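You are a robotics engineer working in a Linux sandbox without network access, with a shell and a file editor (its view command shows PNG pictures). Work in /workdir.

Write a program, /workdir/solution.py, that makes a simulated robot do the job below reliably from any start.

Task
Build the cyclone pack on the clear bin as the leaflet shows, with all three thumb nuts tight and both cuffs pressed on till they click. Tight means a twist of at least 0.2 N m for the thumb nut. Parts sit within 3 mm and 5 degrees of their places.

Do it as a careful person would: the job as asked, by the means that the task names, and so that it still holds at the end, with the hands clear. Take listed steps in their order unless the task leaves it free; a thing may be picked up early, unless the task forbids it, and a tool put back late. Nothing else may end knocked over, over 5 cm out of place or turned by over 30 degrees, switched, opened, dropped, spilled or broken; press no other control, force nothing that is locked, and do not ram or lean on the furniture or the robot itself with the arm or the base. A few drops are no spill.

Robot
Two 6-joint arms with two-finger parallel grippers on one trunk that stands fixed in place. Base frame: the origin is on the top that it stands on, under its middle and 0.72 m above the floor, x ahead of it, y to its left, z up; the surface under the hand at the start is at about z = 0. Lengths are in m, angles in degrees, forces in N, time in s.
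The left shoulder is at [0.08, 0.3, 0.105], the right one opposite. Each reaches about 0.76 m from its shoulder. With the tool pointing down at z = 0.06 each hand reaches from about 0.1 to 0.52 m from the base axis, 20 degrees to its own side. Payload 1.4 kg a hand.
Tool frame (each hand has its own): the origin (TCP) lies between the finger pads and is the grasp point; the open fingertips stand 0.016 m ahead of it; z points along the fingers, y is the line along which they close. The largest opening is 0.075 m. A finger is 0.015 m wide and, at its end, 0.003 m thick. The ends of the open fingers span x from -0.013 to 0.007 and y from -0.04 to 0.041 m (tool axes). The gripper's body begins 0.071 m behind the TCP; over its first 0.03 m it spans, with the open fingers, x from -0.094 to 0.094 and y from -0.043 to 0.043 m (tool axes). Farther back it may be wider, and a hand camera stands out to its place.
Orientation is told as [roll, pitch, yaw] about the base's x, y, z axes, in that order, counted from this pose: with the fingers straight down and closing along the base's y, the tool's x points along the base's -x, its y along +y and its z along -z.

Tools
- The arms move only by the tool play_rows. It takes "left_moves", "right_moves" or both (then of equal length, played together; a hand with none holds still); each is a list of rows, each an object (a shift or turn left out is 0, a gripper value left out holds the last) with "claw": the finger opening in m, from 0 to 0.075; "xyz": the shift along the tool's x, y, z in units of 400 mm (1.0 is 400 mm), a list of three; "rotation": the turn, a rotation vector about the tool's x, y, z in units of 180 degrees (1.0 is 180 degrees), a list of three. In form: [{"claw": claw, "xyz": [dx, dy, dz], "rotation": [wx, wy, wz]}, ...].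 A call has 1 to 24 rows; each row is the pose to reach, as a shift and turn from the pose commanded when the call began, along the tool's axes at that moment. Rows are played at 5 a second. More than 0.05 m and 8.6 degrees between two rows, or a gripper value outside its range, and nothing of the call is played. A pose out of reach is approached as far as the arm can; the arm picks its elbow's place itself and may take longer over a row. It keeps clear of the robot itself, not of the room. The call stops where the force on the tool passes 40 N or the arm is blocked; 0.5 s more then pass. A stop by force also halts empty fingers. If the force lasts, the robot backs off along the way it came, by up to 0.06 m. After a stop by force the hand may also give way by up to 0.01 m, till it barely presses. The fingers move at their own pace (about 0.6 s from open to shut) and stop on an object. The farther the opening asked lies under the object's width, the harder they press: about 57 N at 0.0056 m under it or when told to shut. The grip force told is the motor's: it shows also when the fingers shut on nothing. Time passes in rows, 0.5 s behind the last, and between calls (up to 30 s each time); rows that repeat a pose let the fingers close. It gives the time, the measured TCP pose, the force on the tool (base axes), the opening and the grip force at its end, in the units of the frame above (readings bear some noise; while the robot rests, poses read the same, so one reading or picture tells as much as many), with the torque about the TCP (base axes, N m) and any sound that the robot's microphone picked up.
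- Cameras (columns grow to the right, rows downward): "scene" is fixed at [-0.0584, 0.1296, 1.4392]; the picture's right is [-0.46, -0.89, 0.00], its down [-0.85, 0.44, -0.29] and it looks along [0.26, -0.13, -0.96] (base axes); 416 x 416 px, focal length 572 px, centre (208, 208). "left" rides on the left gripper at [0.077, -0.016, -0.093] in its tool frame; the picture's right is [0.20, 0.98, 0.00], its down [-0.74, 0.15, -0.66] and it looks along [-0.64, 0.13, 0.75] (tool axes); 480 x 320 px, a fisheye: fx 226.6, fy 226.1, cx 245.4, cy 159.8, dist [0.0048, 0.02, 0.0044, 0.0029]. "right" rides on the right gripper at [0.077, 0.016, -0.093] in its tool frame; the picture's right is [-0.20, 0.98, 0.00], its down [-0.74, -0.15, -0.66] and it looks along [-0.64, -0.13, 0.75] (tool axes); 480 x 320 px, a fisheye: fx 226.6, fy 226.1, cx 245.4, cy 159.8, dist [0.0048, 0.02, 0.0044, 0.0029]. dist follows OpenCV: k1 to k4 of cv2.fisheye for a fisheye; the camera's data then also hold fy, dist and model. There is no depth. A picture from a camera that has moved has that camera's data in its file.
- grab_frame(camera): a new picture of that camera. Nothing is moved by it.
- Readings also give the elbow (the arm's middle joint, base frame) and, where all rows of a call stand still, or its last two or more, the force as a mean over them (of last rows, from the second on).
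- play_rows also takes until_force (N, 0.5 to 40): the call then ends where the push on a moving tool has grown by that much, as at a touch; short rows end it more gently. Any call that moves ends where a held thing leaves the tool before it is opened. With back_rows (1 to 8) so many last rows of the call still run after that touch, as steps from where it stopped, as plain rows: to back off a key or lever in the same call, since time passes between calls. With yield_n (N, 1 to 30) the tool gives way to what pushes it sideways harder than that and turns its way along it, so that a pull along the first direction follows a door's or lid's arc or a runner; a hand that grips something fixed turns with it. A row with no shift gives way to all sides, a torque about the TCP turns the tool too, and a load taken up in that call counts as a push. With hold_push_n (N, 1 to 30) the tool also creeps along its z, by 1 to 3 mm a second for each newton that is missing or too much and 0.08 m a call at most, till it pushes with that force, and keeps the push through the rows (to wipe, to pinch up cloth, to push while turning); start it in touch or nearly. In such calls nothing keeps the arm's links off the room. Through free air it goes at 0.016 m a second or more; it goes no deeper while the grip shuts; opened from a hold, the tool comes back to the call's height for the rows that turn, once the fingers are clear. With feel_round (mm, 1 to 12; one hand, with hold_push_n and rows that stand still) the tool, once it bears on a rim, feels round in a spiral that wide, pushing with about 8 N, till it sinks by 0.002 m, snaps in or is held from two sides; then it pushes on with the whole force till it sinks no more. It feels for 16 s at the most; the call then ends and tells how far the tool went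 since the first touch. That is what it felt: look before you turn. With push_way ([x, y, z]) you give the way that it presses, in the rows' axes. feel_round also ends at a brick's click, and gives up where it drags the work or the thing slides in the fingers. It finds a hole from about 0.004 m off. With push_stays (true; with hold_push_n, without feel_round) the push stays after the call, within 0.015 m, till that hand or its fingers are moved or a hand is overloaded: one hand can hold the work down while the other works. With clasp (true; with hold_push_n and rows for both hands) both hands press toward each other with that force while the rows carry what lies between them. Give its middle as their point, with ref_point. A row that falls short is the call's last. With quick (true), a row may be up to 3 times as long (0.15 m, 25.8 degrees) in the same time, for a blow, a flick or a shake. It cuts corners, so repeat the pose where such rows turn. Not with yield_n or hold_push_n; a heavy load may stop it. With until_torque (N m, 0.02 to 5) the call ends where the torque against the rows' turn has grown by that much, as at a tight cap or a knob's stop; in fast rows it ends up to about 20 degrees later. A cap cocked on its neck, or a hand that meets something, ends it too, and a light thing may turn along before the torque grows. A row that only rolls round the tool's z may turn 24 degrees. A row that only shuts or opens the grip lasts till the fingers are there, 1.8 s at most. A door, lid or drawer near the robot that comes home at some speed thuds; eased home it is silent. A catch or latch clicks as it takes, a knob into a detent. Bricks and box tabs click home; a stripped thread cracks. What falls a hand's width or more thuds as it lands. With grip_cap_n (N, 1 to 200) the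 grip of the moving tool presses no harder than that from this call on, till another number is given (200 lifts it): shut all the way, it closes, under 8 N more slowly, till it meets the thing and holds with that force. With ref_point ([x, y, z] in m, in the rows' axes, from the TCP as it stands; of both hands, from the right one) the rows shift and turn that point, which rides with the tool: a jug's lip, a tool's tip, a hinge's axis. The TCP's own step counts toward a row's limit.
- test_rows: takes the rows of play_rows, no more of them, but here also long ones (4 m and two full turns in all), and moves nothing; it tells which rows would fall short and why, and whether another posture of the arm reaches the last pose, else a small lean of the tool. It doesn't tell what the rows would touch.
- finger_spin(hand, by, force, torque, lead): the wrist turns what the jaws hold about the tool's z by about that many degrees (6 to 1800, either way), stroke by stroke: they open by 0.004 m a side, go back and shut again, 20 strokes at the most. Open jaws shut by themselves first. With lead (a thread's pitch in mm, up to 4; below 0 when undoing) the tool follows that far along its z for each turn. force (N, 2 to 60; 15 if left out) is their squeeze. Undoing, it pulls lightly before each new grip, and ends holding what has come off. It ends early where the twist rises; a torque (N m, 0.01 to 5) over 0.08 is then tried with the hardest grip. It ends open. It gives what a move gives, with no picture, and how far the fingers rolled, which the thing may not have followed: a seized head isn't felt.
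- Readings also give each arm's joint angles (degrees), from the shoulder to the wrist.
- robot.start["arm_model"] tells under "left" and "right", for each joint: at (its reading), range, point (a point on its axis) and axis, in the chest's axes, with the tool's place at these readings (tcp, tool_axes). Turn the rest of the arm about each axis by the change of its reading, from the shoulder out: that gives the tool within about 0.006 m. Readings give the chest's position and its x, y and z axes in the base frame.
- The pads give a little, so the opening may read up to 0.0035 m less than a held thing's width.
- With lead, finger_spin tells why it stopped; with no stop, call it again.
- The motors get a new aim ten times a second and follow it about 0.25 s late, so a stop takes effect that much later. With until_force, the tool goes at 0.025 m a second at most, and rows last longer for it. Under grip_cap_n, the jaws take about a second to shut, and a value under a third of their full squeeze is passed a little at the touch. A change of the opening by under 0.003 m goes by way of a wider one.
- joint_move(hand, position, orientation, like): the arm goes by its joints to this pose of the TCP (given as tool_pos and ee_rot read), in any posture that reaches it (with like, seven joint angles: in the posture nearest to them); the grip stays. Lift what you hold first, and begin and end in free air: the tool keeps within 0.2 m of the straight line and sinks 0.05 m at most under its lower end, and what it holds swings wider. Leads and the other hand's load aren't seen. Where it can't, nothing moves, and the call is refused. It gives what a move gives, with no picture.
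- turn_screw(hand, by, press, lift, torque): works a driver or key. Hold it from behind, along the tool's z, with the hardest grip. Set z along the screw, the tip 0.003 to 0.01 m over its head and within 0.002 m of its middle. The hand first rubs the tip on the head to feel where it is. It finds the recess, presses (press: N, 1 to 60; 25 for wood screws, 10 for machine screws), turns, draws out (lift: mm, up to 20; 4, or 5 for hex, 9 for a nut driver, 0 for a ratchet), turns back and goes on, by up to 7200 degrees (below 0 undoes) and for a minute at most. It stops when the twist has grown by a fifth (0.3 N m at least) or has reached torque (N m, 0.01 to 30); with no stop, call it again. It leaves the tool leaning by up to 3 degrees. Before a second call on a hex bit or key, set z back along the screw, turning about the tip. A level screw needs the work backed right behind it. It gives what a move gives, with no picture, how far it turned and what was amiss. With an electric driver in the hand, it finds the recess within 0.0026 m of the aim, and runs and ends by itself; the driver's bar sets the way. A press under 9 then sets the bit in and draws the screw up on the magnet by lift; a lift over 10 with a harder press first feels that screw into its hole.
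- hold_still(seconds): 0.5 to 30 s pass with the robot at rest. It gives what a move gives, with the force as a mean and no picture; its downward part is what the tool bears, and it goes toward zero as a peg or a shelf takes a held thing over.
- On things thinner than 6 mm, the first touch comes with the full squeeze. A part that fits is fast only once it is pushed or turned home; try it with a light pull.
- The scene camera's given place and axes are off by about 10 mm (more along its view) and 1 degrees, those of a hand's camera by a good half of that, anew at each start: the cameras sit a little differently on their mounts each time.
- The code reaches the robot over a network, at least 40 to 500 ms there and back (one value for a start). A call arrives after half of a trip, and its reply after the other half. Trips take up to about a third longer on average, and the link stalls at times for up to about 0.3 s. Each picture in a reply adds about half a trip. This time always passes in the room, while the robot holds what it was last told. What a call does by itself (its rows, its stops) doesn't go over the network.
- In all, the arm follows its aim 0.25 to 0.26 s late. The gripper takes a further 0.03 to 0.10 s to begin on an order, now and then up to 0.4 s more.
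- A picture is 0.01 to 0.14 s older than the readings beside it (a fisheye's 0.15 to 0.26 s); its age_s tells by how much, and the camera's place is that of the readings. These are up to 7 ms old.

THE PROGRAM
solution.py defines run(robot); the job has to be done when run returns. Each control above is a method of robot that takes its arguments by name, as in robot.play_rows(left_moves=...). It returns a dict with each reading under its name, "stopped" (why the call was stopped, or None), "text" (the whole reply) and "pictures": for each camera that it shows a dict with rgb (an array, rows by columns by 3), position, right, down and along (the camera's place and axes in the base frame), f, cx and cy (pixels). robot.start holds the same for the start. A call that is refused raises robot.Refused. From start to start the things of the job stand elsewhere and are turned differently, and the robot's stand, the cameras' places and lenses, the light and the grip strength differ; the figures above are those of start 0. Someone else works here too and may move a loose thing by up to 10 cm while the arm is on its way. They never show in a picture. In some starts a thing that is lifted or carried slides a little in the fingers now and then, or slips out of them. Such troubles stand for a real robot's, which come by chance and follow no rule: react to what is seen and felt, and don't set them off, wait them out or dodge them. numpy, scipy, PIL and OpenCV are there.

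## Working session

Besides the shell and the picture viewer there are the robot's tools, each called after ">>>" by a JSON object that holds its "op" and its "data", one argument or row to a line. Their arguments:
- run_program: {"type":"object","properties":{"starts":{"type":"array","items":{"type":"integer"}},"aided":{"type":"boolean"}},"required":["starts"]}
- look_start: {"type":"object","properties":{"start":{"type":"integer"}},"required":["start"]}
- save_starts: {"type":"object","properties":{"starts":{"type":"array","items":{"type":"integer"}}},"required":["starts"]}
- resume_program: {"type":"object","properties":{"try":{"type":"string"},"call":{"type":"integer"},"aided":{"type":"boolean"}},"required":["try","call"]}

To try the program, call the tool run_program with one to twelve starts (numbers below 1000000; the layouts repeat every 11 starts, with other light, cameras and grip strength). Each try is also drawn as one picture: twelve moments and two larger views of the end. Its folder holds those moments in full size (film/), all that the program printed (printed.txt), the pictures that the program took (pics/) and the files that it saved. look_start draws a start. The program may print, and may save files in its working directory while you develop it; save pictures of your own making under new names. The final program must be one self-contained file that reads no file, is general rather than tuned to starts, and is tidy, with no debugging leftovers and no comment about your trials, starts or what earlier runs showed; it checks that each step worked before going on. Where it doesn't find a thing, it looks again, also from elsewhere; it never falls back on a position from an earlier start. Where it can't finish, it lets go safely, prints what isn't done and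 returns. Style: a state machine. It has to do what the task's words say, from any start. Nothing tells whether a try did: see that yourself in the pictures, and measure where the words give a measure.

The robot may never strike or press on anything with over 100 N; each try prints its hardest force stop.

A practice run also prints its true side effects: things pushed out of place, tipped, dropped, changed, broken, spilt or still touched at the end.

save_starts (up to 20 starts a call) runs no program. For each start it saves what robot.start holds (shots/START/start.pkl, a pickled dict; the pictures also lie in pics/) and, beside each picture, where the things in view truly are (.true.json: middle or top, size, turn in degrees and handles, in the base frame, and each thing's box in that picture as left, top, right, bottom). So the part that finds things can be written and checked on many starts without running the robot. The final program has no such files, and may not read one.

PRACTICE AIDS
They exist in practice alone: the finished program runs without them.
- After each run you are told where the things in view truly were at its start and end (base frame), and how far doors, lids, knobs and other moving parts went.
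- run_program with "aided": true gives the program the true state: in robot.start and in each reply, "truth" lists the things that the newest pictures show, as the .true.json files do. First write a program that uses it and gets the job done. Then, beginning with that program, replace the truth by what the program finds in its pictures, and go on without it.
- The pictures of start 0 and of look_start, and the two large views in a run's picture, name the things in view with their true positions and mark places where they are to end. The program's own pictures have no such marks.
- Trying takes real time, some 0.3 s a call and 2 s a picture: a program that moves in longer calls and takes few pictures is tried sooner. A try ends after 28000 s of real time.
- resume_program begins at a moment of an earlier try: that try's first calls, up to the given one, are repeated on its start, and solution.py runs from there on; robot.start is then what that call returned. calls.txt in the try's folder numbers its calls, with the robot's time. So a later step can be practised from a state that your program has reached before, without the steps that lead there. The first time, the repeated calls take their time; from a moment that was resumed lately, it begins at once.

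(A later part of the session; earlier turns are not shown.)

```bash
cd /workdir; cat src/a_base.py src/e_arm.py
```

```text
"""Builds the cyclone pack on the clear bin with two arms and their hand cameras."""
import copy
import itertools
import math

import cv2
import numpy as np
import scipy.sparse as sparse
from scipy.optimize import linear_sum_assignment
from scipy.spatial import ConvexHull
from scipy.spatial.transform import Rotation

cv2.setNumThreads(1)

HANDS = ("left", "right")
SIDE = {"left": 1, "right": -1}
JOINTS = [0, 1, 3, 4, 5, 6]
TOOL_DOWN = np.diag([-1.0, 1.0, -1.0])
UP = np.array([0.0, 0.0, 1.0])
MM = 0.001


# ---------------------------------------------------------------- geometry

def norm(v):
    return math.sqrt(float(np.dot(v, v)))


def wrap(degrees):
    return (degrees + 180.0) % 360.0 - 180.0


def turn(vector):
    """Rotation matrix of a rotation vector."""
    angle = norm(vector)
    if angle < 1e-12:
        return np.eye(3)
    x, y, z = np.asarray(vector) / angle
    c, s = math.cos(angle), math.sin(angle)
    d = 1 - c
    return np.array([[c + x * x * d, x * y * d - z * s, x * z * d + y * s],
                     [x * y * d + z * s, c + y * y * d, y * z * d - x * s],
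                     [x * z * d - y * s, y * z * d + x * s, c + z * z * d]])


def turn_vector(R):
    """Rotation vector of a rotation matrix."""
    v = 0.5 * np.array([R[2, 1] - R[1, 2], R[0, 2] - R[2, 0], R[1, 0] - R[0, 1]])
    s, c = norm(v), 0.5 * (R[0, 0] + R[1, 1] + R[2, 2] - 1)
    if c < -0.9:
        return Rotation.from_matrix(R).as_rotvec()
    return v if s < 1e-9 else v * (math.atan2(s, c) / s)


def yaw_turn(degrees):
    return turn(UP * math.radians(degrees))


def pose(position=(0, 0, 0), R=None):
    T = np.eye(4)
    T[:3, 3] = position
    if R is not None:
        T[:3, :3] = R
    return T


def inverse(T):
    return pose(-T[:3, :3].T @ T[:3, 3], T[:3, :3].T)


def apply(T, points):
    return np.asarray(points) @ T[:3, :3].T + T[:3, 3]


def shifted(T, shift):
    return pose(T[:3, 3] + shift, T[:3, :3])


def at_height(T, z):
    return shifted(T, UP * (z - T[2, 3]))


def nudged(T, step):
    """T moved by step[:3] and turned about its own origin by step[3:] (outer axes)."""
    return pose(T[:3, 3] + step[:3], turn(step[3:]) @ T[:3, :3])


def gap(A, B):
    """The step that nudges A onto B."""
    return np.concatenate([B[:3, 3] - A[:3, 3], turn_vector(B[:3, :3] @ A[:3, :3].T)])


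def yaw_of(T):
    return math.degrees(math.atan2(T[1, 0] - T[0, 1], T[0, 0] + T[1, 1]))


def lean_of(T):
    return math.degrees(math.acos(min(1.0, max(-1.0, T[2, 2]))))


def tool_axes(heading, tilt):
    """Fingers leaning by tilt towards heading, closing along a level line."""
    return yaw_turn(heading) @ turn([0, -math.radians(tilt), 0]) @ TOOL_DOWN


def read_pose(reply, hand):
    R = Rotation.from_euler("xyz", reply[hand + "_ee_rot"], degrees=True).as_matrix()
    return pose(reply[hand + "_tool_pos"], R @ TOOL_DOWN)


def read_joints(reply, hand):
    return np.radians(np.array(reply[hand + "_joint angles"], float)[JOINTS])


def cross_rows(a, b):
    return a[..., [1, 2, 0]] * b[..., [2, 0, 1]] - a[..., [2, 0, 1]] * b[..., [1, 2, 0]]


def angle_about(axis, a, b):
    """The turn about axis that takes the direction a nearest to b."""
    return math.atan2(axis @ cross_rows(a, b), a @ b - (a @ axis) * (b @ axis))


# ---------------------------------------------------------------- arm model

class Chain:
    """Kinematics of one arm and the errors between its readings and its true pose."""

    OFFSETS, MOUNT, SAG = slice(0, 6), slice(6, 12), slice(12, 16)
    LENS, BASE, LINKS = slice(16, 20), slice(20, 26), slice(26, 41)
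    ERROR_MEAN = np.r_[np.radians([0, 0.2, -0.6, 0, 0, 0]), np.zeros(6), np.radians([0.05, 0.12, 0.27, 0.66]),
                       0.35, 0.2, -0.6, 0, 0, 0, -2 * MM, np.radians([0, -0.9, 0]), np.zeros(15)]
    ERROR_SPREAD = np.r_[np.radians([1, 1, 1.5, 3, 3, 4]), [7 * MM] * 3, np.radians([0.5] * 3),
                         np.radians([0.03, 0.07, 0.12, 0.3]), 0.4, 0.4, 0.6, 0.6,
                         6 * MM, 6 * MM, 3 * MM, np.radians([0.6, 0.6, 0.3]), [0.6 * MM] * 15]
    PLAY = np.radians([0.11, 0.02, 0.02, 0.02, 0.06, 0.03])

    def __init__(self, model, chest):
        self.zero = np.radians(np.array(model["at"])[JOINTS])
        self.limits = np.radians(np.array(model["range"])[JOINTS])
        self.points = np.array(model["point"])[JOINTS] + chest
        axes = np.array(model["axis"])[JOINTS]
        self.axes = axes / np.linalg.norm(axes, axis=1)[:, None]
        R = Rotation.from_matrix(np.array(model["tool_axes"]).T).as_matrix()
        self.tool = pose(np.array(model["tcp"]) + chest, R)
        self.errors, self.white = self.ERROR_MEAN.copy(), np.full(3, 180.0)

    def frames(self, q, flawed=False):
        """Tool pose, a point on and the direction of each joint axis, and each link's turn."""
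        R, t = np.eye(3), np.zeros(3)
        if flawed:
            base, links = self.errors[self.BASE], self.errors[self.LINKS].reshape(5, 3)
            R = turn(base[3:])
            t = self.points[0] + base[:3] - R @ self.points[0]
        points, axes, turns = np.empty((6, 3)), np.empty((6, 3)), []
        for i in range(6):
            points[i] = R @ self.points[i] + t
            axes[i] = R @ self.axes[i]
            Q = turn(axes[i] * (q[i] - self.zero[i]))
            R, t = Q @ R, Q @ (t - points[i]) + points[i]
            turns.append(R)
            if flawed and i < 5:
                t = t + R @ links[i]
        return pose(t, R) @ self.tool, points, axes, turns

    def forward(self, q):
        """The pose of the tool as the robot reads and commands it."""
        return self.frames(q)[0]

    def true_angles(self, q, drift):
        """drift tells, from -1 to 1, on which side of its play each joint lies."""
        angles = q + self.errors[self.OFFSETS] - self.PLAY * drift
        angles[1:5] += self.errors[self.SAG] * self.weight_torque(q)[1:5]
        return angles

    def true_pose(self, q, drift=0.0):
        return self.frames(self.true_angles(q, drift), True)[0]

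    def mount(self):
        error = self.errors[self.MOUNT]
        return pose(error[:3], turn(error[3:]))

    def error_slopes(self, q, camera):
        """How the camera's pose (6) and lens (4) change with each of the errors."""
        _, pivots, axes, turns = self.frames(self.true_angles(q, 0.0), True)
        eye, slopes = camera[:3, 3], np.zeros((10, len(self.errors)))
        joints = np.vstack([cross_rows(axes, eye - pivots).T, axes.T])
        slopes[:6, self.OFFSETS] = joints
        slopes[:6, self.MOUNT] = np.kron(np.eye(2), camera[:3, :3])
        slopes[:6, self.SAG] = joints[:, 1:5] * self.weight_torque(q)[1:5]
        slopes[6:, self.LENS] = np.eye(4)
        slopes[:6, self.BASE] = np.eye(6)
        slopes[:3, self.BASE][:, 3:] = cross_rows(np.eye(3), eye - pivots[0]).T
        slopes[:3, self.LINKS] = np.hstack(turns[:5])
        return slopes

    def weight_torque(self, q):
        """Torque of the arm's own weight on each joint."""
        T, p, axes, _ = self.frames(q)
        centres = [(p[1] + p[2]) / 2, (p[2] + p[3]) / 2, (p[3] + p[4]) / 2, p[5],
                   apply(T, [-0.04, 0, -0.09])]
        torque = np.zeros(6)
        for link, (mass, centre) in enumerate(zip((1.2, 0.9, 0.4, 0.4, 0.6), centres)):
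            lever = centre - p[:link + 2]
            a = axes[:link + 2]
            torque[:link + 2] += 9.81 * mass * (a[:, 1] * lever[:, 0] - a[:, 0] * lever[:, 1])
        return torque

    def jacobian(self, q, flawed=False):
        T, points, axes, _ = self.frames(q, flawed)
        return T, np.vstack([cross_rows(axes, T[:3, 3] - points).T, axes.T])

    def guess(self, T):
        """Joint angles for T in closed form, good to a degree or two, and whatever their limits."""
        p, axes = self.points, self.axes
        wrist = p[4] + axes[4] * ((p[5] - p[4]) @ axes[4])
        motion = T @ inverse(self.tool)
        swing = angle_about(axes[0], wrist - p[0], apply(motion, wrist) - p[0])
        motion = pose(p[0], turn(-swing * axes[0])) @ pose(-p[0]) @ motion
        last = motion[:3, :3] @ axes[5]
        pitch = angle_about(axes[1], axes[4], cross_rows(axes[1], last))
        R = turn(pitch * axes[1])
        bend = angle_about(axes[4], axes[5], R.T @ last)
        roll = turn_vector((R @ turn(bend * axes[4])).T @ motion[:3, :3]) @ axes[5]
        span = apply(motion, wrist) - R @ (wrist - p[3]) - p[1]
        upper, fore = p[2] - p[1], p[3] - p[2]
        a, b, c = norm(upper), norm(fore), norm(span)
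        elbow = math.acos(min(1.0, max(-1.0, (c * c - a * a - b * b) / (2 * a * b))))
        elbow -= angle_about(axes[1], upper, fore)
        shoulder = angle_about(axes[1], upper + turn(elbow * axes[1]) @ fore, span)
        q = self.zero + [swing, shoulder, elbow, pitch - shoulder - elbow, bend, roll]
        return (q - self.errors[self.OFFSETS] + math.pi) % (2 * math.pi) - math.pi

    def solve(self, T, margin=3.0):
        """Joint readings at which the tool truly is at T, or None."""
        low = self.limits[:, 0] + math.radians(margin)
        high = self.limits[:, 1] - math.radians(margin)
        low[2] = max(low[2], math.radians(14))
        q = self.guess(T)
        for step in range(6):
            slack = 0.0 if step > 1 else 0.1
            if (q < low - slack).any() or (q > high + slack).any():
                return None
            now, J = self.jacobian(self.true_angles(q, 0.0), True)
            error = gap(now, T)
            if step > 1 and norm(error) < 5e-5:
                return q
            q = q + J.T @ np.linalg.solve(J @ J.T + 1e-7 * np.eye(6), error)
        return None

    def fine_angles(self, q, T):
        """The joint readings q made finer by the reading T of the tool's pose."""
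        now, J = self.jacobian(q)
        weight = np.r_[[12.0] * 3, [1.0] * 3]
        J = J * weight[:, None]
        return q + np.linalg.solve(J.T @ J + np.eye(6), J.T @ (gap(now, T) * weight))


# ---------------------------------------------------------------- cameras

def hull_planes(corners):
    """Faces of the convex body with these corners (mm)."""
    return np.unique(ConvexHull(np.array(corners) * MM).equations.round(7), axis=0)


def finger_piece(*levels):
    return hull_planes([(x, y, z) for z, back, thick in levels for x in (7, back) for y in (0, thick)])


FINGER_HULLS = [finger_piece((16, -5, 2.8), (9, -10.5, 3.9), (-11.8, -29, 7.4)),
                finger_piece((-11.8, -29, 7.4), (-45, -59, 21.4), (-58, -72, 25))]
PALM_HULL = hull_planes([(x, y, z) for x in (-94, 8) for y in (-50, 50) for z in (-54, -130)])


class View:
    """A hand camera's picture with its calibrated pose."""

    def __init__(self, picture, hand, chain, q, drift, opening, other_arm):
        self.rgb = np.asarray(picture["rgb"])
        self.hand, self.chain, self.q, self.drift, self.opening = hand, chain, q, drift, opening
        axes = np.c_[picture["right"], picture["down"], picture["along"]]
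        read = pose(picture["position"], Rotation.from_matrix(axes).as_matrix())
        self.on_tool = inverse(chain.forward(q)) @ read
        self.told = np.array([picture["f"], picture["fy"], picture["cx"], picture["cy"]], float)
        self.dist = np.array(picture["dist"], float)
        self.other_arm, self.gradient = other_arm, None
        self.recalibrate()

    def recalibrate(self):
        self.tool = self.chain.true_pose(self.q, self.drift)
        self.T = self.tool @ self.on_tool @ self.chain.mount()
        self.lens = self.told + self.chain.errors[Chain.LENS]

    def taken_from(self, q, other_arm):
        """The view, without a picture, that the same camera would have at the joint angles q."""
        view = copy.copy(self)
        view.q, view.drift, view.opening, view.other_arm = q, 0.0, 0.075, other_arm
        view.rgb = view.gradient = None
        view.recalibrate()
        return view

    def inside(self, pixels):
        u, v = pixels[..., 0], pixels[..., 1]
        return (u > 3) & (u < 476) & (v > 3) & (v < 316) & (np.hypot(u - 245, v - 160) < 245)

    def behind_hand(self, points, margin=1.2 * MM):
        """Whether the camera's own hand hides each point."""
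        back = inverse(self.tool)
        eye = apply(back, self.T[:3, 3])
        way = apply(back, points) - eye
        pieces = [(PALM_HULL, np.ones(3), 0.0)]
        pieces += [(planes, np.array([1, side, 1]), self.opening / 2) for planes in FINGER_HULLS for side in (-1, 1)]
        hidden = np.zeros(len(points), bool)
        for planes, mirror, out in pieces:
            rate = (way * mirror) @ planes[:, :3].T + 1e-12
            share = (margin - planes[:, 3] - planes[:, :3] @ (eye * mirror - [0, out, 0])) / rate
            enter = np.where(rate < 0, share, 0).max(1)
            hidden |= enter < np.where(rate > 0, share, 1).min(1, initial=1)
        return hidden

    def behind_other_arm(self, points):
        way = points - self.T[:3, 3]
        length = np.linalg.norm(way, axis=1)[:, None]
        centres = self.other_arm[:, :3] - self.T[:3, 3]
        along = np.clip((way / length) @ centres.T, 0, length)
        return ((centres ** 2).sum(1) - 2 * along * ((way / length) @ centres.T) + along ** 2
                < self.other_arm[:, 3] ** 2).any(1)

    def shows(self, points, margin=1.2 * MM):
        """Whether each point is in the picture and not behind the robot."""
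        shown = self.inside(self.project(points))
        shown[shown] = ~(self.behind_hand(points[shown], margin) | self.behind_other_arm(points[shown]))
        return shown

    def sees(self, point, within):
        """Whether the point is near and roughly ahead of the camera."""
        way = point - self.T[:3, 3]
        return norm(way) < within and way @ self.T[:3, 2] > 0.4 * norm(way)

    def free_pixels(self):
        """Mask of the pixels that show the room."""
        pixels = np.dstack(np.meshgrid(np.arange(120), np.arange(80))).reshape(-1, 2) * 4 + 1.5
        free = self.inside(pixels) & ~self.behind_hand(self.T[:3, 3] + self.rays(pixels), 3 * MM)
        return np.kron(free.reshape(80, 120), np.ones((4, 4))).astype(np.uint8)

    def slopes(self):
        """Colour gradients along x and y, on a scale that does not depend on the light."""
        if self.gradient is None:
            light = cv2.GaussianBlur((self.rgb.astype(np.float32) / 180) ** 2.2, (0, 0), 0.6)
            around = cv2.blur(cv2.blur(light.mean(2), (15, 15)), (15, 15)) + 0.03
            gradient = np.dstack([cv2.Scharr(light, -1, 1, 0), cv2.Scharr(light, -1, 0, 1)])
            self.gradient = np.round(gradient * (52 * around ** -0.8)[..., None]).astype(np.int16)
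        return self.gradient

    def bend(self, angle):
        k, a = self.dist, angle * angle
        return angle * (1 + a * (k[0] + a * (k[1] + a * (k[2] + a * k[3]))))

    def pixels_of(self, X):
        """Pixels of points given in the camera's frame."""
        r = np.hypot(X[..., 0], X[..., 1]) + 1e-12
        scale = self.bend(np.arctan2(r, X[..., 2])) / r
        return X[..., :2] * scale[..., None] * self.lens[:2] + self.lens[2:]

    def project(self, points):
        return self.pixels_of((np.asarray(points) - self.T[:3, 3]) @ self.T[:3, :3])

    def bearings(self, pixels):
        """Unit rays of pixels in the camera's frame."""
        xy = (np.asarray(pixels, float) - self.lens[2:]) / self.lens[:2]
        r = np.hypot(xy[..., 0], xy[..., 1]) + 1e-12
        table = np.linspace(0, 1.5, 600)
        angle = np.interp(r, self.bend(table), table)
        return np.concatenate([xy * (np.sin(angle) / r)[..., None], np.cos(angle)[..., None]], -1)

    def rays(self, pixels):
        return self.bearings(pixels) @ self.T[:3, :3].T

    def on_plane(self, pixels, height):
        ray = self.rays(pixels)
        return self.T[:3, 3] + ray * ((height - self.T[2, 3]) / ray[..., 2])[..., None]


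# ---------------------------------------------------------------- the hand's body

def finger_spheres():
    """One finger in the tool frame, with y counted outwards from its pad."""
    spheres = []
    for z in (14.5, 11, 7, 2.5, -3, -9, -16, -24, -33, -44, -56):
        radius = np.interp(-z, [-16, 12, 45, 60], [3, 7.6, 22, 25]) / 2
        back = np.interp(-z, [-16, -8, 40, 60], [-6, -12, -55, -75]) + radius
        front = 7 - radius
        count = 2 + int((front - back) / max(4.5, 1.5 * radius))
        spheres += [(x, radius, z, radius) for x in np.linspace(back, front, count)]
    return np.array(spheres + [(-88, 14, -60, 12)]) * MM


FINGER = finger_spheres()
PALM = np.array([(x, y, -79, 13) for x in (-82, -56, -30, -4) for y in (-32, -11, 11, 32)]
                + [(-44, 0, -112, 44), (-44, 0, -150, 40)]) * MM
CAMERA = np.array([(85, -18, -102, 20), (57, -12, -104, 10), (35, -8, -110, 10), (15, -4, -116, 10)]) * MM
HAND_OUTLINE = np.array([(-44, 0, -130, 50), (-44, 0, -70, 65), (-10, 30, -15, 32), (-10, -30, -15, 32),
                         (75, 0, -102, 40)]) * MM


def hand_spheres(hand, opening):
    finger = FINGER + [0, opening / 2, 0, 0]
    return np.vstack([finger, finger * [1, -1, 1, 1], PALM, CAMERA * [1, SIDE[hand], 1, 1]])


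def placed_spheres(T, spheres):
    return np.c_[apply(T, spheres[:, :3]), spheres[:, 3]]


# ---------------------------------------------------------------- moving an arm

class Arm:
    """One arm: what it reads, what it was told, and moves in true coordinates."""

    STIFFNESS = np.array([80.0, 80.0, 80.0, 10.0, 10.0, 10.0])

    def __init__(self, rig, hand):
        start = rig.robot.start
        self.rig, self.hand = rig, hand
        self.chain = Chain(start["arm_model"][hand], np.array(start["chest position"]))
        self.q = read_joints(start, hand)
        self.drift = np.zeros(6)
        self.read(start)
        self.command = self.chain.forward(self.q)
        self.claw, self.stopped, self.in_step, self.pushing = self.opening, False, False, 0.0

    def read(self, reply):
        self.follow(self.chain.fine_angles(read_joints(reply, self.hand), read_pose(reply, self.hand)))
        self.opening = reply[self.hand + "_opening"]
        self.force = np.array(reply[self.hand + "_force"])
        self.moment = np.array(reply[self.hand + "_moment"])

    def follow(self, q):
        self.drift = np.clip(self.drift + (q - self.q) / Chain.PLAY, -1, 1)
        self.q = q

    def pose(self):
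        """Where the tool truly is."""
        return self.chain.true_pose(self.q, self.drift)

    def rows(self, commands, claw=None):
        """Rows for play_rows that lead through the commanded poses."""
        rows, back, last = [], inverse(self.command), np.zeros(3)
        for T in commands:
            step = back @ T
            short = turn_vector(step[:3, :3]) / math.pi
            long = short * (1 - 2 / max(norm(short), 1e-9))
            last = long if norm(short) > 0.2 and norm(long - last) < norm(short - last) else short
            rows.append({"xyz": (step[:3, 3] / 0.4).tolist(), "rotation": last.tolist()})
            if claw is not None:
                rows[-1]["claw"] = float(np.clip(claw, 0, 0.075))
        return rows

    def play(self, commands, claw=None, **options):
        """Plays the commanded poses."""
        self.claw = self.claw if claw is None else claw
        for first in range(0, len(commands), 24):
            chunk = commands[first:first + 24]
            reply = self.rig.call("play_rows", **{self.hand + "_moves": self.rows(chunk, claw)}, **options)
            self.command = chunk[-1]
            self.stopped = bool(reply["stopped"]) or "out of reach" in reply["text"]
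            if self.stopped:
                self.command, self.in_step, self.pushing = self.chain.forward(self.q), False, 0.0
                return

    def get_in_step(self):
        """Makes the robot's commanded pose a known one again, as it is lost at each stop."""
        if not self.in_step:
            self.command = self.chain.forward(self.q)
            angles = Rotation.from_matrix(self.command[:3, :3] @ TOOL_DOWN).as_euler("xyz", degrees=True)
            try:
                self.rig.call("joint_move", hand=self.hand, position=self.command[:3, 3].tolist(),
                              orientation=angles.tolist(), like=np.insert(np.degrees(self.q), 2, 0).tolist())
                self.in_step = True
            except self.rig.robot.Refused:
                pass

    def along(self, path, pace=1.0):
        """Commanded poses, a row apart, that follow a path of joint angles and ease in and out."""
        fine = [path[0]]
        for a, b in zip(path, path[1:]):
            count = 1 + int(np.abs(b - a).max() / 0.04)
            fine += [a + (b - a) * k / count for k in range(1, count + 1)]
        poses = [self.chain.forward(q) for q in fine]
        steps = [gap(A, B) for A, B in zip(poses, poses[1:])]
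        length = np.cumsum([0] + [max(norm(s[:3]) / 0.04, norm(s[3:]) / 0.13, 1e-9) for s in steps]) / pace
        count = int(length[-1]) + 3
        speed = np.minimum(1.0, 0.4 * np.minimum(np.arange(count) + 1, count - np.arange(count)))
        marks = np.cumsum(speed) / speed.sum() * length[-1]
        return [self.chain.forward(np.array([np.interp(m, length, joint) for joint in np.array(fine).T]))
                for m in marks]

    def allows(self, path, claw=None):
        """Whether the robot itself finds nothing against a path of joint angles from here."""
        self.get_in_step()
        path = [self.q, *path]
        spans = np.array([np.abs(b - a).max() for a, b in zip(path, path[1:])]) + 1e-6
        counts = 1 + (spans / spans.sum() * (24 - len(spans))).astype(int)
        poses = [self.chain.forward(a + (b - a) * k / count)
                 for a, b, count in zip(path, path[1:], counts) for k in range(1, count + 1)]
        return "fall short" not in self.rig.call("test_rows", **{self.hand + "_moves": self.rows(poses, claw)})["text"]

    def travel(self, path, claw=None, pace=1.0):
        """Follows a path of joint angles; returns whether nothing stopped it."""
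        self.get_in_step()
        commands = self.along([self.q, *path], pace)
        self.play(self.line(gap(self.command, commands[0]), 0.04) + commands[1:] + commands[-1:] * 2, claw)
        return not self.stopped

    def line(self, step, row=0.01):
        """Commanded poses that go on by step (shift and turn) from the present command."""
        count = 1 + int(max(norm(step[:3]) / row, norm(step[3:]) / max(0.01, min(0.13, 8 * row))))
        return [nudged(self.command, step * k / count) for k in range(1, count + 1)]

    def shift(self, shift, row=0.01, **options):
        self.play(self.line(np.r_[shift, 0, 0, 0], row), **options)

    def glide(self, T, row=0.01, **options):
        """Goes straight to the true pose T, as far as the joints' friction lets it."""
        aim = self.chain.forward(self.q) @ inverse(self.chain.true_pose(self.q)) @ T
        self.play(self.line(gap(self.command, aim), row), **options)

    def rise_to(self, T):
        """Goes straight up to the height of T."""
        self.glide(at_height(self.pose(), max(T[2, 3], self.pose()[2, 3])), 0.008)

    def settle(self, T, within, tries=4):
        """Nudges the tool until its point is within (level, upright, turn) of T, unless something holds it."""
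        for count in itertools.count():
            miss = gap(self.pose(), T)
            if norm(miss[:2]) < within[0] and abs(miss[2]) < within[1] and norm(miss[3:]) < within[2]:
                return True
            if count == tries or norm(gap(self.chain.forward(self.q), self.command)[:3]) > 12 * MM:
                return False
            commands = self.line(0.8 * miss, min(0.005, max(1e-4, 0.51 * norm(miss[:3]))))
            self.play(commands + commands[-1:])

    def ease(self):
        """Takes the load off what the tool presses or pulls on."""
        self.glide(shifted(self.pose(), -UP * MM), 0.005)

    def is_held_down(self):
        """Tries with a light pull whether what the fingers hold is fast."""
        before = self.pose()
        self.glide(shifted(before, UP * 9 * MM), 0.006)
        fast = gap(before, self.pose())[2] < 2.5 * MM
        if fast:
            self.ease()
        return fast

    def grip(self, claw):
        self.play([self.command] * 3, claw)

    def press(self, force):
        """Pushes down on what the tool rests on, with the joints led so that the tool keeps its pose."""
        torque = self.chain.jacobian(self.q)[1][:3].T @ (-UP * (force - self.pushing))
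        step = gap(self.chain.forward(self.q), self.chain.forward(self.q + torque / self.STIFFNESS))
        commands = self.line(step, 0.005)
        self.pushing = force
        self.play(commands + commands[-1:] * 2)

    def holds(self, kind):
        return self.claw == 0 and abs(self.opening - kind.width + MM) < 4 * MM

    def look(self):
        """A view from the hand's camera, once the arm has come to rest."""
        self.play([self.command])
        picture, other = self.rig.call("grab_frame", camera=self.hand)["pictures"][self.hand], self.other()
        return View(picture, self.hand, self.chain, self.q, self.drift, self.opening, other.outline(other.q))

    def other(self):
        return self.rig.arms[HANDS[self.hand == "left"]]

    def outline(self, q):
        """A few spheres that cover the arm."""
        T, points, _, _ = self.chain.frames(q, True)
        upper = [(*(points[1] + (points[2] - points[1]) * share), 0.055) for share in (-0.25, 0, 0.25, 0.5, 0.75)]
        return np.vstack([upper, self.link_spheres(q), placed_spheres(T, HAND_OUTLINE)])

    def link_spheres(self, q):
        _, points, _, _ = self.chain.frames(q, True)
        centres = [points[2] + (points[3] - points[2]) * share for share in (0, 0.25, 0.5, 0.75, 1)]
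        return np.c_[centres + [points[4], points[5]], [0.05, 0.04, 0.04, 0.04, 0.045, 0.042, 0.042]]

    def bulk(self, q):
        """Blocks that enclose the arm."""
        return blocks(*[(x, y, 0, r, z - r, z + r) for x, y, z, r in self.outline(q)])


class Rig:
    """The robot with its two arms."""

    def __init__(self, robot):
        self.robot, self.sounds = robot, []
        self.arms = {hand: Arm(self, hand) for hand in HANDS}

    def call(self, name, **arguments):
        reply = getattr(self.robot, name)(**arguments)
        if "left_tool_pos" in reply:
            for arm in self.arms.values():
                arm.read(reply)
        self.sounds += [line for line in reply["text"].splitlines() if line.startswith("heard")]
        return reply
```

```bash
cd /workdir; cat src/f_plan.py src/d_parts.py
```

```text
# ---------------------------------------------------------------- planning

PAD = np.array([-1.0, 0.0, 9.0]) * MM
SHOULDER = np.array([0.029, 0.0, 0.092])
TILTS = (20, 26, 14, 32, 8, 38, 0, 46)
BACK_TILTS = (-16, -25, -34, -40)
ALL_TILTS = (*TILTS, *range(54, 180, 6), *range(-174, -18, 6), 180)
PICK_SLACKS = (8 * MM, 5.5 * MM, 4 * MM)
SCREW_SLACK = 5 * MM
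PARK = np.radians([-25, -35, 105, 70, 90, 0])
SURVEY = np.radians([
    [11, -36, 121, 77, 103, 35], [34, -35, 121, 81, 103, 47], [113, -36, 122, 75, 99, 28], [88, -37, 120, 80, 113, 54],
    [60, 5, 81, 78, 91, 2], [65, 0, 94, 46, 68, -25], [68, 15, 67, 80, 81, -28], [63, 16, 57, 80, 75, -28],
    [30, 33, 44, 80, 69, -43], [25, 31, 45, 81, 113, 42], [31, 17, 64, 80, 107, 44], [24, 14, 71, 80, 116, 61],
    [-48, 17, 79, 79, 56, 96], [-2, 13, 75, 63, 68, -36], [-6, 16, 67, 76, 61, -53], [17, -5, 90, 80, 75, -47],
    [-7, -35, 119, 80, 71, -51], [-35, -37, 120, 81, 77, -39]])


def grasp_pose(kind, bearing, tilt):
    """The tool's pose in the frame of a part that it grips."""
    R = tool_axes(bearing, tilt)
    ahead = 7 * MM * abs(R[2, 2]) + 8 * MM * abs(R[2, 0])
    height = kind.tips + ahead if abs(tilt) <= 90 else min(kind.tips + ahead, kind.height - 3.5 * MM - ahead)
    return pose(UP * height - R @ PAD, R)


class Reach:
    """A straight way down to a pose of the tool, with its joint angles and what it costs."""

    def __init__(self, T, rise, aside, path, opening, room, cost):
        self.T, self.rise, self.aside, self.path = T, rise, aside, path
        self.opening, self.room, self.cost = opening, room, cost


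def plan_reach(arm, T, rise, width, slacks, obstacles, aside=np.zeros(3)):
    """The way from rise above T down to T with the fingers round something width wide, or None."""
    top = arm.chain.solve(shifted(T, UP * rise))
    if top is None:
        return None
    best = None
    for slack in slacks:
        opening = min(0.075, width + 2 * slack)
        body = hand_spheres(arm.hand, opening)
        shifts = [UP * z for z in np.linspace(0, rise, 2 + int(rise / 0.03))]
        shifts += [shift + aside for shift in shifts if aside.any()]
        spheres = np.vstack([placed_spheres(shifted(T, shift), body) for shift in shifts])
        room = clearance(spheres, obstacles)
        if (spheres[:, 2] > spheres[:, 3]).all() and (best is None or room > best[0] + 0.5 * MM):
            best = room, opening
        if room > 5 * MM or room < -6 * MM:
            break
    if best is None or best[0] < 1.0 * MM:
        return None
    path = [top, arm.chain.solve(T)]
    if path[-1] is None or clearance(arm.link_spheres(path[-1])[2:], obstacles) < 5 * MM:
        return None
    own = shoulder_gap(arm, top, spheres)
    if own < 0.04:
        return None
    limits = arm.chain.limits
    spare = np.degrees(np.minimum(np.array(path) - limits[:, 0], limits[:, 1] - np.array(path)).min())
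    cost = 3 * math.exp(-best[0] / (4 * MM)) + math.exp(-(spare - 3) / 4) + 0.15 * abs(path[-1][5])
    cost += 4 * math.exp((0.04 - own) / 0.012) + math.exp((26 - math.degrees(min(top[2], path[-1][2]))) / 6)
    return Reach(T, rise, aside, path, best[1], best[0], cost)


def shoulder_gap(arm, q, spheres):
    shoulder = arm.chain.points[0] * [1, 1, 0] + turn(arm.chain.axes[0] * q[0]) @ SHOULDER
    return (np.linalg.norm(spheres[:, :3] - shoulder, axis=1) - spheres[:, 3]).min()


def raised(arm, q, rise):
    """Joint angles with the tool higher by rise, leaning it further where that is needed."""
    T = shifted(arm.chain.true_pose(q), UP * rise)
    out = T[:3, 3] - arm.chain.points[0]
    axis = np.cross(out, UP) / norm(out[:2])
    for lean in range(0, 60, 8):
        found = arm.chain.solve(nudged(T, np.r_[0, 0, 0, axis * math.radians(lean)]))
        if found is not None:
            return found
    return None


def path_room(arm, path, body, obstacles, enough):
    """The least gap along a path of joint angles; near its ends a gap counts for more."""
    samples = [path[0]]
    for a, b in zip(path, path[1:]):
        count = 1 + int(np.abs((b - a) * [1, 1, 1, 0.6, 0.5, 0.4]).max() / 0.025)
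        samples += [a + (b - a) * k / count for k in range(1, count + 1)]
    ends = [arm.chain.true_pose(q) for q in (path[0], path[-1])]
    least = np.inf
    for k in np.random.default_rng(0).permutation(len(samples)):
        T = arm.chain.true_pose(samples[k])
        spheres = placed_spheres(T, body)
        if k % 3 == 0:
            spheres = np.vstack([spheres, arm.link_spheres(samples[k])[2:]])
        room = min(clearance(spheres, obstacles), (spheres[:, 2] - spheres[:, 3]).min())
        away = min(norm(gap(T, end) * [1, 1, 1, 0.1, 0.1, 0.1]) for end in ends)
        least = min(least, room + max(0.0, 12 * MM - 0.3 * away))
        if least < enough:
            break
    return least


def plan_route(arm, start, goal, body, obstacles, least):
    """A path of joint angles from start to goal that keeps body at least so far from the obstacles, or None."""
    rises = (0, 0.03, 0.07, 0.12, 0.18, 0.25)
    ups = [[q if not rise else raised(arm, q, rise) for rise in rises] for q in (start, goal)]
    best, best_room = None, least
    for i, j in sorted(np.ndindex(len(rises), len(rises)), key=sum):
        if ups[0][i] is None or ups[1][j] is None:
            continue
        path = [ups[0][i]] * (i > 0) + [ups[1][j]] * (j > 0) + [goal]
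        room = path_room(arm, [start, *path], body, obstacles, best_room)
        if room > best_room:
            best, best_room = path, room
        if best_room > 18 * MM:
            break
    return best


def way_out(thing, lift, obstacles):
    """The level shift that frees a thing from what overhangs or closely hems it."""
    skin = apply(thing.T, thing.kind.skin)
    column = np.vstack([skin + UP * z for z in np.linspace(6 * MM, lift, 6)])
    shifts = [np.zeros(3)] + [np.array([x, y, 0]) for r in (5, 10, 16, 24) for x, y in ring(12, r * MM)]
    if clearance(balls(column), obstacles) > 3 * MM:
        return shifts[0]
    start = clearance(balls(skin), obstacles)
    shifts = [shift for shift in shifts if clearance(balls(skin + shift / 2), obstacles) >= min(start, 2 * MM)]
    return max(shifts, key=lambda shift: min(clearance(balls(column + shift), obstacles), 5 * MM) - 0.1 * norm(shift))


def grasps_at(kind, T, tilts):
    """Poses of the tool round a part that is at T, by tilt and bearing; the fingers close along a level line."""
    keys = itertools.product(tilts, range(0, 360, 15 if abs(T[2, 2]) > 0.999 else 180))
    poses = {(tilt, bearing): T @ grasp_pose(kind, bearing, tilt) for tilt, bearing in keys}
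    return {key: tool for key, tool in poses.items() if tool[2, 2] < -0.45}


def plan_picks(arm, thing, obstacles):
    """The ways in which the arm can take a thing, by tilt and bearing."""
    kind = thing.kind
    tilts, lift = TILTS + BACK_TILTS, min(kind.height - kind.tips + 0.022, 0.045)
    if not thing.upright():
        tilts = [tilt for tilt in ALL_TILTS if clearance(placed_spheres(grasp_pose(kind, 0, tilt), PALM), kind.bulk) > 0]
        lift = 0.045
    aside = way_out(thing, lift, obstacles) if thing.middle()[2] < 0.05 else np.zeros(3)
    picks = {key: plan_reach(arm, T, lift, kind.width, PICK_SLACKS, obstacles, aside)
             for key, T in grasps_at(kind, thing.T, tilts).items()}
    return {key: pick for key, pick in picks.items() if pick}


def plan_places(arm, kind, goal, rise, obstacles, tilts):
    """The ways in which the arm can set a part down at goal from rise above it, by tilt and bearing."""
    places = {key: plan_reach(arm, T, rise, kind.width, (3.5 * MM,), obstacles)
              for key, T in grasps_at(kind, goal, tilts).items()}
    for (tilt, _), place in places.items():
        if place and goal[2, 3] > 0 and lean_of(goal) < 1:
            place.cost += max(0, tilt - 32) / 4
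    return {key: place for key, place in places.items() if place}


def rise_for(kind):
    """How far above its seat a part is clear of the pack."""
    clear = {TUBE: 0.114, SHROUD: 0.114, CONE: 0.133, PLATE: 0.154, NUT: 0.17}.get(kind, kind.entry + 9 * MM)
    return clear - kind.seat


class Transfer:
    """How one hand takes a part and brings it to the pose goal."""

    def __init__(self, arm, thing, pick, place, tilt, bearing):
        self.arm, self.thing, self.pick, self.place, self.tilt, self.bearing = arm, thing, pick, place, tilt, bearing
        self.cost = pick.cost + place.cost + abs(160 - lean_of(pick.T)) / 25 + 1.5 * (tilt in BACK_TILTS)
        self.grasp = grasp_pose(thing.kind, bearing, tilt)
        self.goal = place.T @ inverse(self.grasp)


def pair_up(thing, picks, places):
    """Transfers from the picks and places of both arms, the best first."""
    found = []
    for arm in picks:
        for (tilt, bearing), pick in picks[arm].items():
            fitting = [place for key, place in places[arm].items()
                       if key[0] == tilt and (key[1] - bearing) % (thing.kind.period or 15) == 0]
            if fitting:
                found.append(Transfer(arm, thing, pick, min(fitting, key=lambda place: place.cost), tilt, bearing))
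    return sorted(found, key=lambda transfer: transfer.cost)


def with_onward(transfers, onward):
    """The transfers with the cost of the best onward one added; none if there is no way onward."""
    for transfer in transfers * bool(onward):
        transfer.cost += onward[0].cost
    return transfers * bool(onward)


class Swing:
    """How one hand turns a nut: with this tilt, from the heading start clockwise to the heading end."""

    def __init__(self, arm, tilt, start, end, reach):
        self.arm, self.tilt, self.start, self.end, self.reach = arm, tilt, start, end, reach
        self.worth = start - end - 2 * abs(tilt - 14)


def plan_swings(arm, centre, obstacles):
    """Ways for the arm to turn a nut that is at centre, the best first."""
    found = []
    for tilt in (8, 14, 20, 26, 32):
        run = []
        for heading in range(180, -186, -5):
            reach = plan_reach(arm, pose(centre) @ grasp_pose(NUT, heading, tilt), 0.022, NUT.width, (SCREW_SLACK,),
                               obstacles)
            if reach and reach.room > 2.5 * MM and heading >= -180:
                run.append((heading, reach))
                continue
            run = run[max(0, len(run) - 28) // 2:][:28]
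            if len(run) > 8:
                found.append(Swing(arm, tilt, run[0][0], run[-1][0], run[0][1]))
            run = []
    return sorted(found, key=lambda swing: -swing.worth)


def sight_of(view, points, bodies):
    """How well a view shows each of the points, from 0 to 1."""
    way = view.T[:3, 3] - points
    distance = np.linalg.norm(way, axis=1)
    worth = np.clip(0.28 * way[:, 2] / distance ** 2 - 0.35, 0, 0.6) / 0.6 * (distance > 0.13)
    worth[worth > 0] *= in_sight(view, points[worth > 0], bodies)
    return worth


def plan_looks(arm, view, points, need, room, count, seed, but=None):
    """Joint angles from which the arm's camera shows the points that are needed most, and from many sides.

    view is any view that this camera has taken. need is lowered by what the looks will show. The thing
    but hides nothing.
    """
    low, high = np.radians([-50, -38, 35, 35, 55, -100]), np.radians([115, 50, 122, 82, 120, 100])
    body, obstacles, bodies = hand_spheres(arm.hand, 0.075), room.obstacles(), room.bodies(but)
    wanted, parked, options = np.flatnonzero(need > 0.05 * need.max()), arm.other().outline(PARK), []
    for q in np.random.default_rng(seed).uniform(low, high, (1500, 6)):
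        other = view.taken_from(q, parked)
        spheres = placed_spheres(other.tool, body)
        if ((spheres[:, 2] - spheres[:, 3]).min() > 0.1 and shoulder_gap(arm, q, spheres) > 0.06
                and clearance(np.vstack([spheres, arm.link_spheres(q)[2:]]), obstacles) > 0.03):
            options.append((sight_of(other, points[wanted], []) @ need[wanted], q, other))
    options = sorted(options, key=lambda option: -option[0])[:120]
    options = [(q, other.T[:3, 3], sight_of(other, points[wanted], bodies)) for _, q, other in options]
    chosen = []
    while options and len(chosen) < count:
        q, eye, worth = max(options, key=lambda option: option[2] @ need[wanted])
        options = [option for option in options if norm(option[1] - eye) > 0.07]
        need[wanted] *= 1 - 0.4 * worth
        chosen.append(q)
    return sorted(chosen, key=lambda q: q[0])


# ---------------------------------------------------------------- the parts (mm)

def ring(count, radius, first=0.0):
    angles = np.radians(first + 360.0 * np.arange(count) / count)
    return [(radius * math.cos(a), radius * math.sin(a)) for a in angles]


EARS = ring(3, 70.1)
CONE_HOLES = ring(6, 38.1, 30.0)
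INLET = (-81.2, 0.0)


def pipe(inner, outer, low, high):
    return [(inner, low, 1), (outer, low), (outer, high), (inner, high, 1), (inner, low)]


def bores(holes, low, high):
    return [(x, y, [(r + 0.01, high), (r, high), (r, low), (r + 0.01, low)]) for x, y, r in holes]


def plate_shape(low, high, ear_high, hole, hub):
    holes = [(x, y, hole) for x, y in CONE_HOLES] if hole else []
    solids = [(0, 0, [(0, low), (56.2, low), (56.2, high)] + hub)]
    solids += [(x, y, pipe(3.3, 8.35, low, ear_high)) for x, y in EARS]
    return Shape(solids + bores(holes, low, high), holes)


def plate_bulk(high, ear_low, ear_high, *hub):
    return [(0, 0, 0, 56.2, 0, high), *[(x, y, 0, 8.4, ear_low, ear_high) for x, y in EARS],
            *[(0, 0, 0, r, 0, z) for r, z in hub]]


def blocks(*rows):
    """Upright obstacles as rows (x, y, inner, outer, low, high, half length, half width, yaw).

    A row that ends after high is a ring; the others are boxes with outer added all round.
    """
    return np.array([(*row, 0, 0, 0)[:9] for row in rows], float).reshape(-1, 9)


def balls(points, radius=0.0):
    return np.c_[points, np.full(len(points), radius)]


class Kind:
    """A sort of part.

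    bulk lists blocks that enclose it. It is gripped where it is width wide, with the fingertips
    at the height tips. In the pack its foot is at the height seat; on its way there it is
    lined up at the height entry, and it comes to rest proud by so much until it is pressed or
    turned home. It looks the same after a turn by period degrees (0: after any turn). colour
    is in percent of the table's. Lying on its side it leans by lying degrees.
    """

    def __init__(self, name, shape, bulk, colour=None, period=0, width=0, tips=0, seat=0, entry=0, proud=0, lying=90):
        self.name, self.shape, self.colour, self.period, self.lying = name, shape, colour, period, lying
        self.width, self.tips, self.seat, self.entry, self.proud = np.array([width, tips, seat, entry, proud]) * MM
        self.bulk = blocks(*bulk) * MM
        self.height, self.radius = self.bulk[:, 5].max(), shape.radius
        points = []
        for x, y, _, outer, low, high in self.bulk[:, :6]:
            points.append((x, y, (low + high) / 2))
            for radius in np.arange(outer, 0, -0.014):
                for z in np.linspace(low, high, 2 + int((high - low) / 0.02) * (radius == outer)):
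                    points += [(x + u, y + v, z) for u, v in ring(max(4, int(radius / 0.002)), radius)]
        self.skin = np.array(points) if width else shape.rim_points

    def leaning(self, lean):
        """Its pose when it leans about its y axis and touches the table, with its middle over the origin."""
        R = turn([0, math.radians(lean), 0])
        return pose([-R[0, 2] * self.height / 2, 0, -(self.shape.rim_points @ R[2]).min()], R)

    def sway(self):
        """A lean from which it is sure to drop back on its foot."""
        foot = self.shape.rim_points[self.shape.rim_points[:, 2] < MM]
        return 0.4 * math.degrees(math.atan2(np.linalg.norm(foot, axis=1).max(), self.height / 2))


def turned(profile):
    return Shape([(0, 0, profile)])


TUBE = Kind("red dust tube",
            turned([(0, 0), (15.8, 0), (15.8, 22.8), (23.9, 22.8), (23.9, 26), (15.9, 26), (15.9, 78),
                    (13, 78, 1), (13, 20), (0, 20)]),
            [(0, 0, 0, 16, 0, 78), (0, 0, 0, 24, 22, 26)],
            width=32, tips=57, seat=14, entry=27, lying=98.7, colour=(68, 25, 24))
INLET_CUFF = Kind("green inlet cuff",
                  turned([(11, 0, 1), (16.2, 0), (16.2, 33), (14.5, 36), (11, 36, 1), (11, 0)]),
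                  [(0, 0, 0, 16.3, 0, 36)], width=31, tips=13, seat=62, entry=71, proud=1, colour=(26, 55, 37))
SHROUD = Kind("mesh shroud",
              turned([(0, 0), (28.2, 0), (28.2, 52), (26, 52), (25.9, 49.4), (16.6, 49.4, 1),
                      (16.6, 20), (0, 20)]),
              [(0, 0, 0, 28.2, 0, 52)], width=56, tips=36, seat=40, entry=92, colour=(64, 67, 72))
CARRIER = Kind("black cone carrier", plate_shape(0, 5, 19, 10.6, [(7.55, 5), (7.55, 43), (0, 43)]),
               plate_bulk(5, 0, 19, (7.6, 43)),
               width=15, tips=20, seat=104, entry=145, period=120, colour=(18, 19, 22))
CONE = Kind("purple cone",
            turned([(0, 0), (4.2, 0), (11, 30), (12.45, 30), (12.45, 44), (9.9, 44, 1), (2, 3), (0, 3)]),
            [(0, 0, 0, 12.5, 30, 44), (0, 0, 0, 10.5, 15, 30), (0, 0, 0, 7.5, 0, 15)],
            width=25, tips=32, seat=79, entry=109, lying=74.6, colour=(37, 28, 65))
GASKET = Kind("orange gasket",
              plate_shape(0, 4.2, 4.2, 6.35, [(12.2, 4.2), (12.2, 15.3), (8.5, 15.3, 1), (8.5, 1), (0, 1)]),
              plate_bulk(4.2, 0, 4.2, (12.2, 15.3)),
              width=24, tips=6.5, seat=123, entry=147, period=120, colour=(85, 43, 20))
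PLATE = Kind("grey vortex plate",
             plate_shape(12, 16, 16, 3.3, [(16.2, 16), (16.2, 36), (13, 36, 1), (13, 17), (0, 17)]),
             plate_bulk(16, 12, 16, (16.3, 36)),
             width=32, tips=19, seat=115, entry=135, period=120, colour=(36, 40, 50))
FILTER = Kind("white pleated filter", turned(pipe(17.1, 22.2, 0, 32)),
              [(0, 0, 0, 22.4, 0, 32)], width=44, tips=12, seat=131, entry=151, colour=(46, 48, 52))
SLEEVE = Kind("blue foam sleeve", turned(pipe(23.1, 28.9, 0, 31)),
              [(0, 0, 0, 29, 0, 31)], width=57, tips=11, seat=131, entry=163, colour=(20, 42, 69))
LID = Kind("purple filter lid",
           plate_shape(0, 4.3, 4.3, 0, [(33.3, 4.3), (33.3, 33.7), (29.1, 38.6), (16.4, 38.6), (16.4, 50),
                                        (10.6, 50), (10.6, 60), (8.5, 60, 1), (8.5, 40), (0, 40)]),
           plate_bulk(4.3, 0, 4.3, (33.4, 38.6), (16.4, 50), (11, 60)),
           width=66, tips=15, seat=131, entry=163, period=120, colour=(35, 24, 70))
NUT = Kind("thumb nut",
           turned([(0, 0), (7.3, 0, 1), (7.3, 3.8), (12.2, 3.8), (12.2, 14.5), (5.6, 14.5), (5.1, 15.5, 1),
                   (0, 15.5)]),
           [(0, 0, 0, 12.6, 0, 15)], width=25, tips=3.5, seat=135.3, entry=145, proud=5.5, colour=(22, 23, 24))
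OUTLET_CUFF = Kind("yellow outlet cuff",
                   turned([(10.6, 0, 1), (16, 0), (16, 14), (14.8, 14), (14.8, 28), (10.6, 28, 1), (10.6, 0)]),
                   [(0, 0, 0, 16.1, 0, 28)], width=31, tips=7, seat=181, entry=191, proud=1, colour=(85, 71, 25))

BIN = Kind("clear bin",
           Shape([(0, 0, [(53, 98.7), (57, 98.7), (57, 104), (53, 104), (53, 98.7)]),
                  (0, 0, [(0, 11.5), (11.4, 11.5), (11.4, 26.5, 1), (0, 26.5)]),
                  (0, 0, [(61.1, 5), (61.1, 22.1, 1), (56.1, 22.1), (56.1, 11.5, 1), (0, 11.5)]),
                  (*INLET, [(0, 33), (16.3, 33), (16.3, 62), (11.4, 62, 1), (11.4, 70.7), (0, 70.7)]),
                  *[(x, y, [(0, 92.5), (8.4, 92.5), (8.4, 104), (3, 104), (3, 144.5), (0, 144.5)])
                    for x, y in EARS]],
                 boxes=[((-75.3, -75.3, 0), (75.3, 75.3, 5))]),
           [(0, 0, 0, 0, 0, 6, 75.3, 75.3),
            (0, 0, 53, 57, 0, 104), (0, 0, 53, 61, 0, 22), (0, 0, 0, 11.4, 0, 27),
            (*INLET, 0, 16.3, 33, 62), (*INLET, 0, 11.4, 62, 71), (-68, 0, 0, 15, 33, 62),
            *[(x, y, 0, 8.4, 92, 104) for x, y in EARS], *[(x, y, 0, 3, 104, 145) for x, y in EARS]],
           period=360)
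RACK = Kind("wooden rack",
            Shape(bores([(x, y, 10.6) for x in (-23, 23) for y in (-44, 0, 44)], 30, 35),
                  boxes=[((-45, -66, 30), (45, 66, 35)), ((-45, -66, 0), (45, -60, 30)), ((-45, 60, 0), (45, 66, 30))]),
            [(0, 0, 0, 0, 29, 35, 45, 66), (0, -63, 0, 0, 0, 35, 45, 3), (0, 63, 0, 0, 0, 35, 45, 3)], period=180)

CENTRE = [(0.0, 0.0)]
LEAFLET_STEPS = [(TUBE, CENTRE), (INLET_CUFF, [INLET]), (SHROUD, CENTRE), (CARRIER, CENTRE), (CONE, CONE_HOLES),
                 (GASKET, CENTRE), (PLATE, CENTRE), (FILTER, CENTRE), (SLEEVE, CENTRE), (LID, CENTRE),
                 (NUT, EARS), (OUTLET_CUFF, CENTRE)]
COUNTS = {BIN: 1, RACK: 1, **{kind: len(places) for kind, places in LEAFLET_STEPS}}


class Thing:
    """A part in the room: its pose, whether it is in the pack, and how far it has been screwed on."""

    def __init__(self, kind, T):
        self.kind, self.T, self.fitted, self.turned = kind, T, False, 0

    def upright(self):
        return lean_of(self.T) < 8

    def middle(self):
        return apply(self.T, UP * self.kind.height / 2)

    def bulk(self):
        """Blocks that enclose it."""
        if not self.upright():
            size = 4 * MM
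            return blocks(*[(x, y, 0, size, z - size, z) for x, y, z in apply(self.T, self.kind.skin)])
        rows = self.kind.bulk.copy()
        rows[:, :2] = apply(self.T, np.c_[rows[:, :2], rows[:, 4:6].mean(1)])[:, :2]
        rows[:, 4:6] += self.T[2, 3]
        rows[rows[:, 4] < 3 * MM, 4] = -0.02
        rows[:, 8] = math.radians(yaw_of(self.T))
        return rows


def distances(spheres, obstacles):
    """Gap between each sphere (x, y, z, r) and the nearest of the blocks."""
    low, high = spheres[:, :3].min(0) - 0.07, spheres[:, :3].max(0) + 0.07
    c, s = np.cos(obstacles[:, 8:]), np.sin(obstacles[:, 8:])
    size = obstacles[:, 3:4] + np.abs(c) * obstacles[:, [6, 7]] + np.abs(s) * obstacles[:, [7, 6]]
    near = (obstacles[:, :2] + size > low[:2]).all(1) & (obstacles[:, :2] - size < high[:2]).all(1)
    x, y, inner, outer, bottom, top, length, width, yaw = obstacles[near & (obstacles[:, 5] > low[2])].T
    x, y, z = spheres[:, :1] - x, spheres[:, 1:2] - y, spheres[:, 2:3]
    out, box = np.sqrt(x * x + y * y), length > 0
    x, y, c, s = x[:, box], y[:, box], np.cos(yaw[box]), np.sin(yaw[box])
    out[:, box] = beyond(np.abs(c * x + s * y) - length[box], np.abs(c * y - s * x) - width[box])
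    radial = np.maximum(np.where(inner > 0, inner - out, -1.0), out - outer)
    return beyond(radial, np.maximum(bottom - z, z - top)).min(1, initial=0.1) - spheres[:, 3]


def beyond(a, b):
    """Distance from a corner's material, given the distances from its two faces."""
    return np.sqrt(np.maximum(a, 0) ** 2 + np.maximum(b, 0) ** 2) + np.minimum(np.maximum(a, b), 0)


def clearance(spheres, obstacles):
    return distances(spheres, obstacles).min()
```

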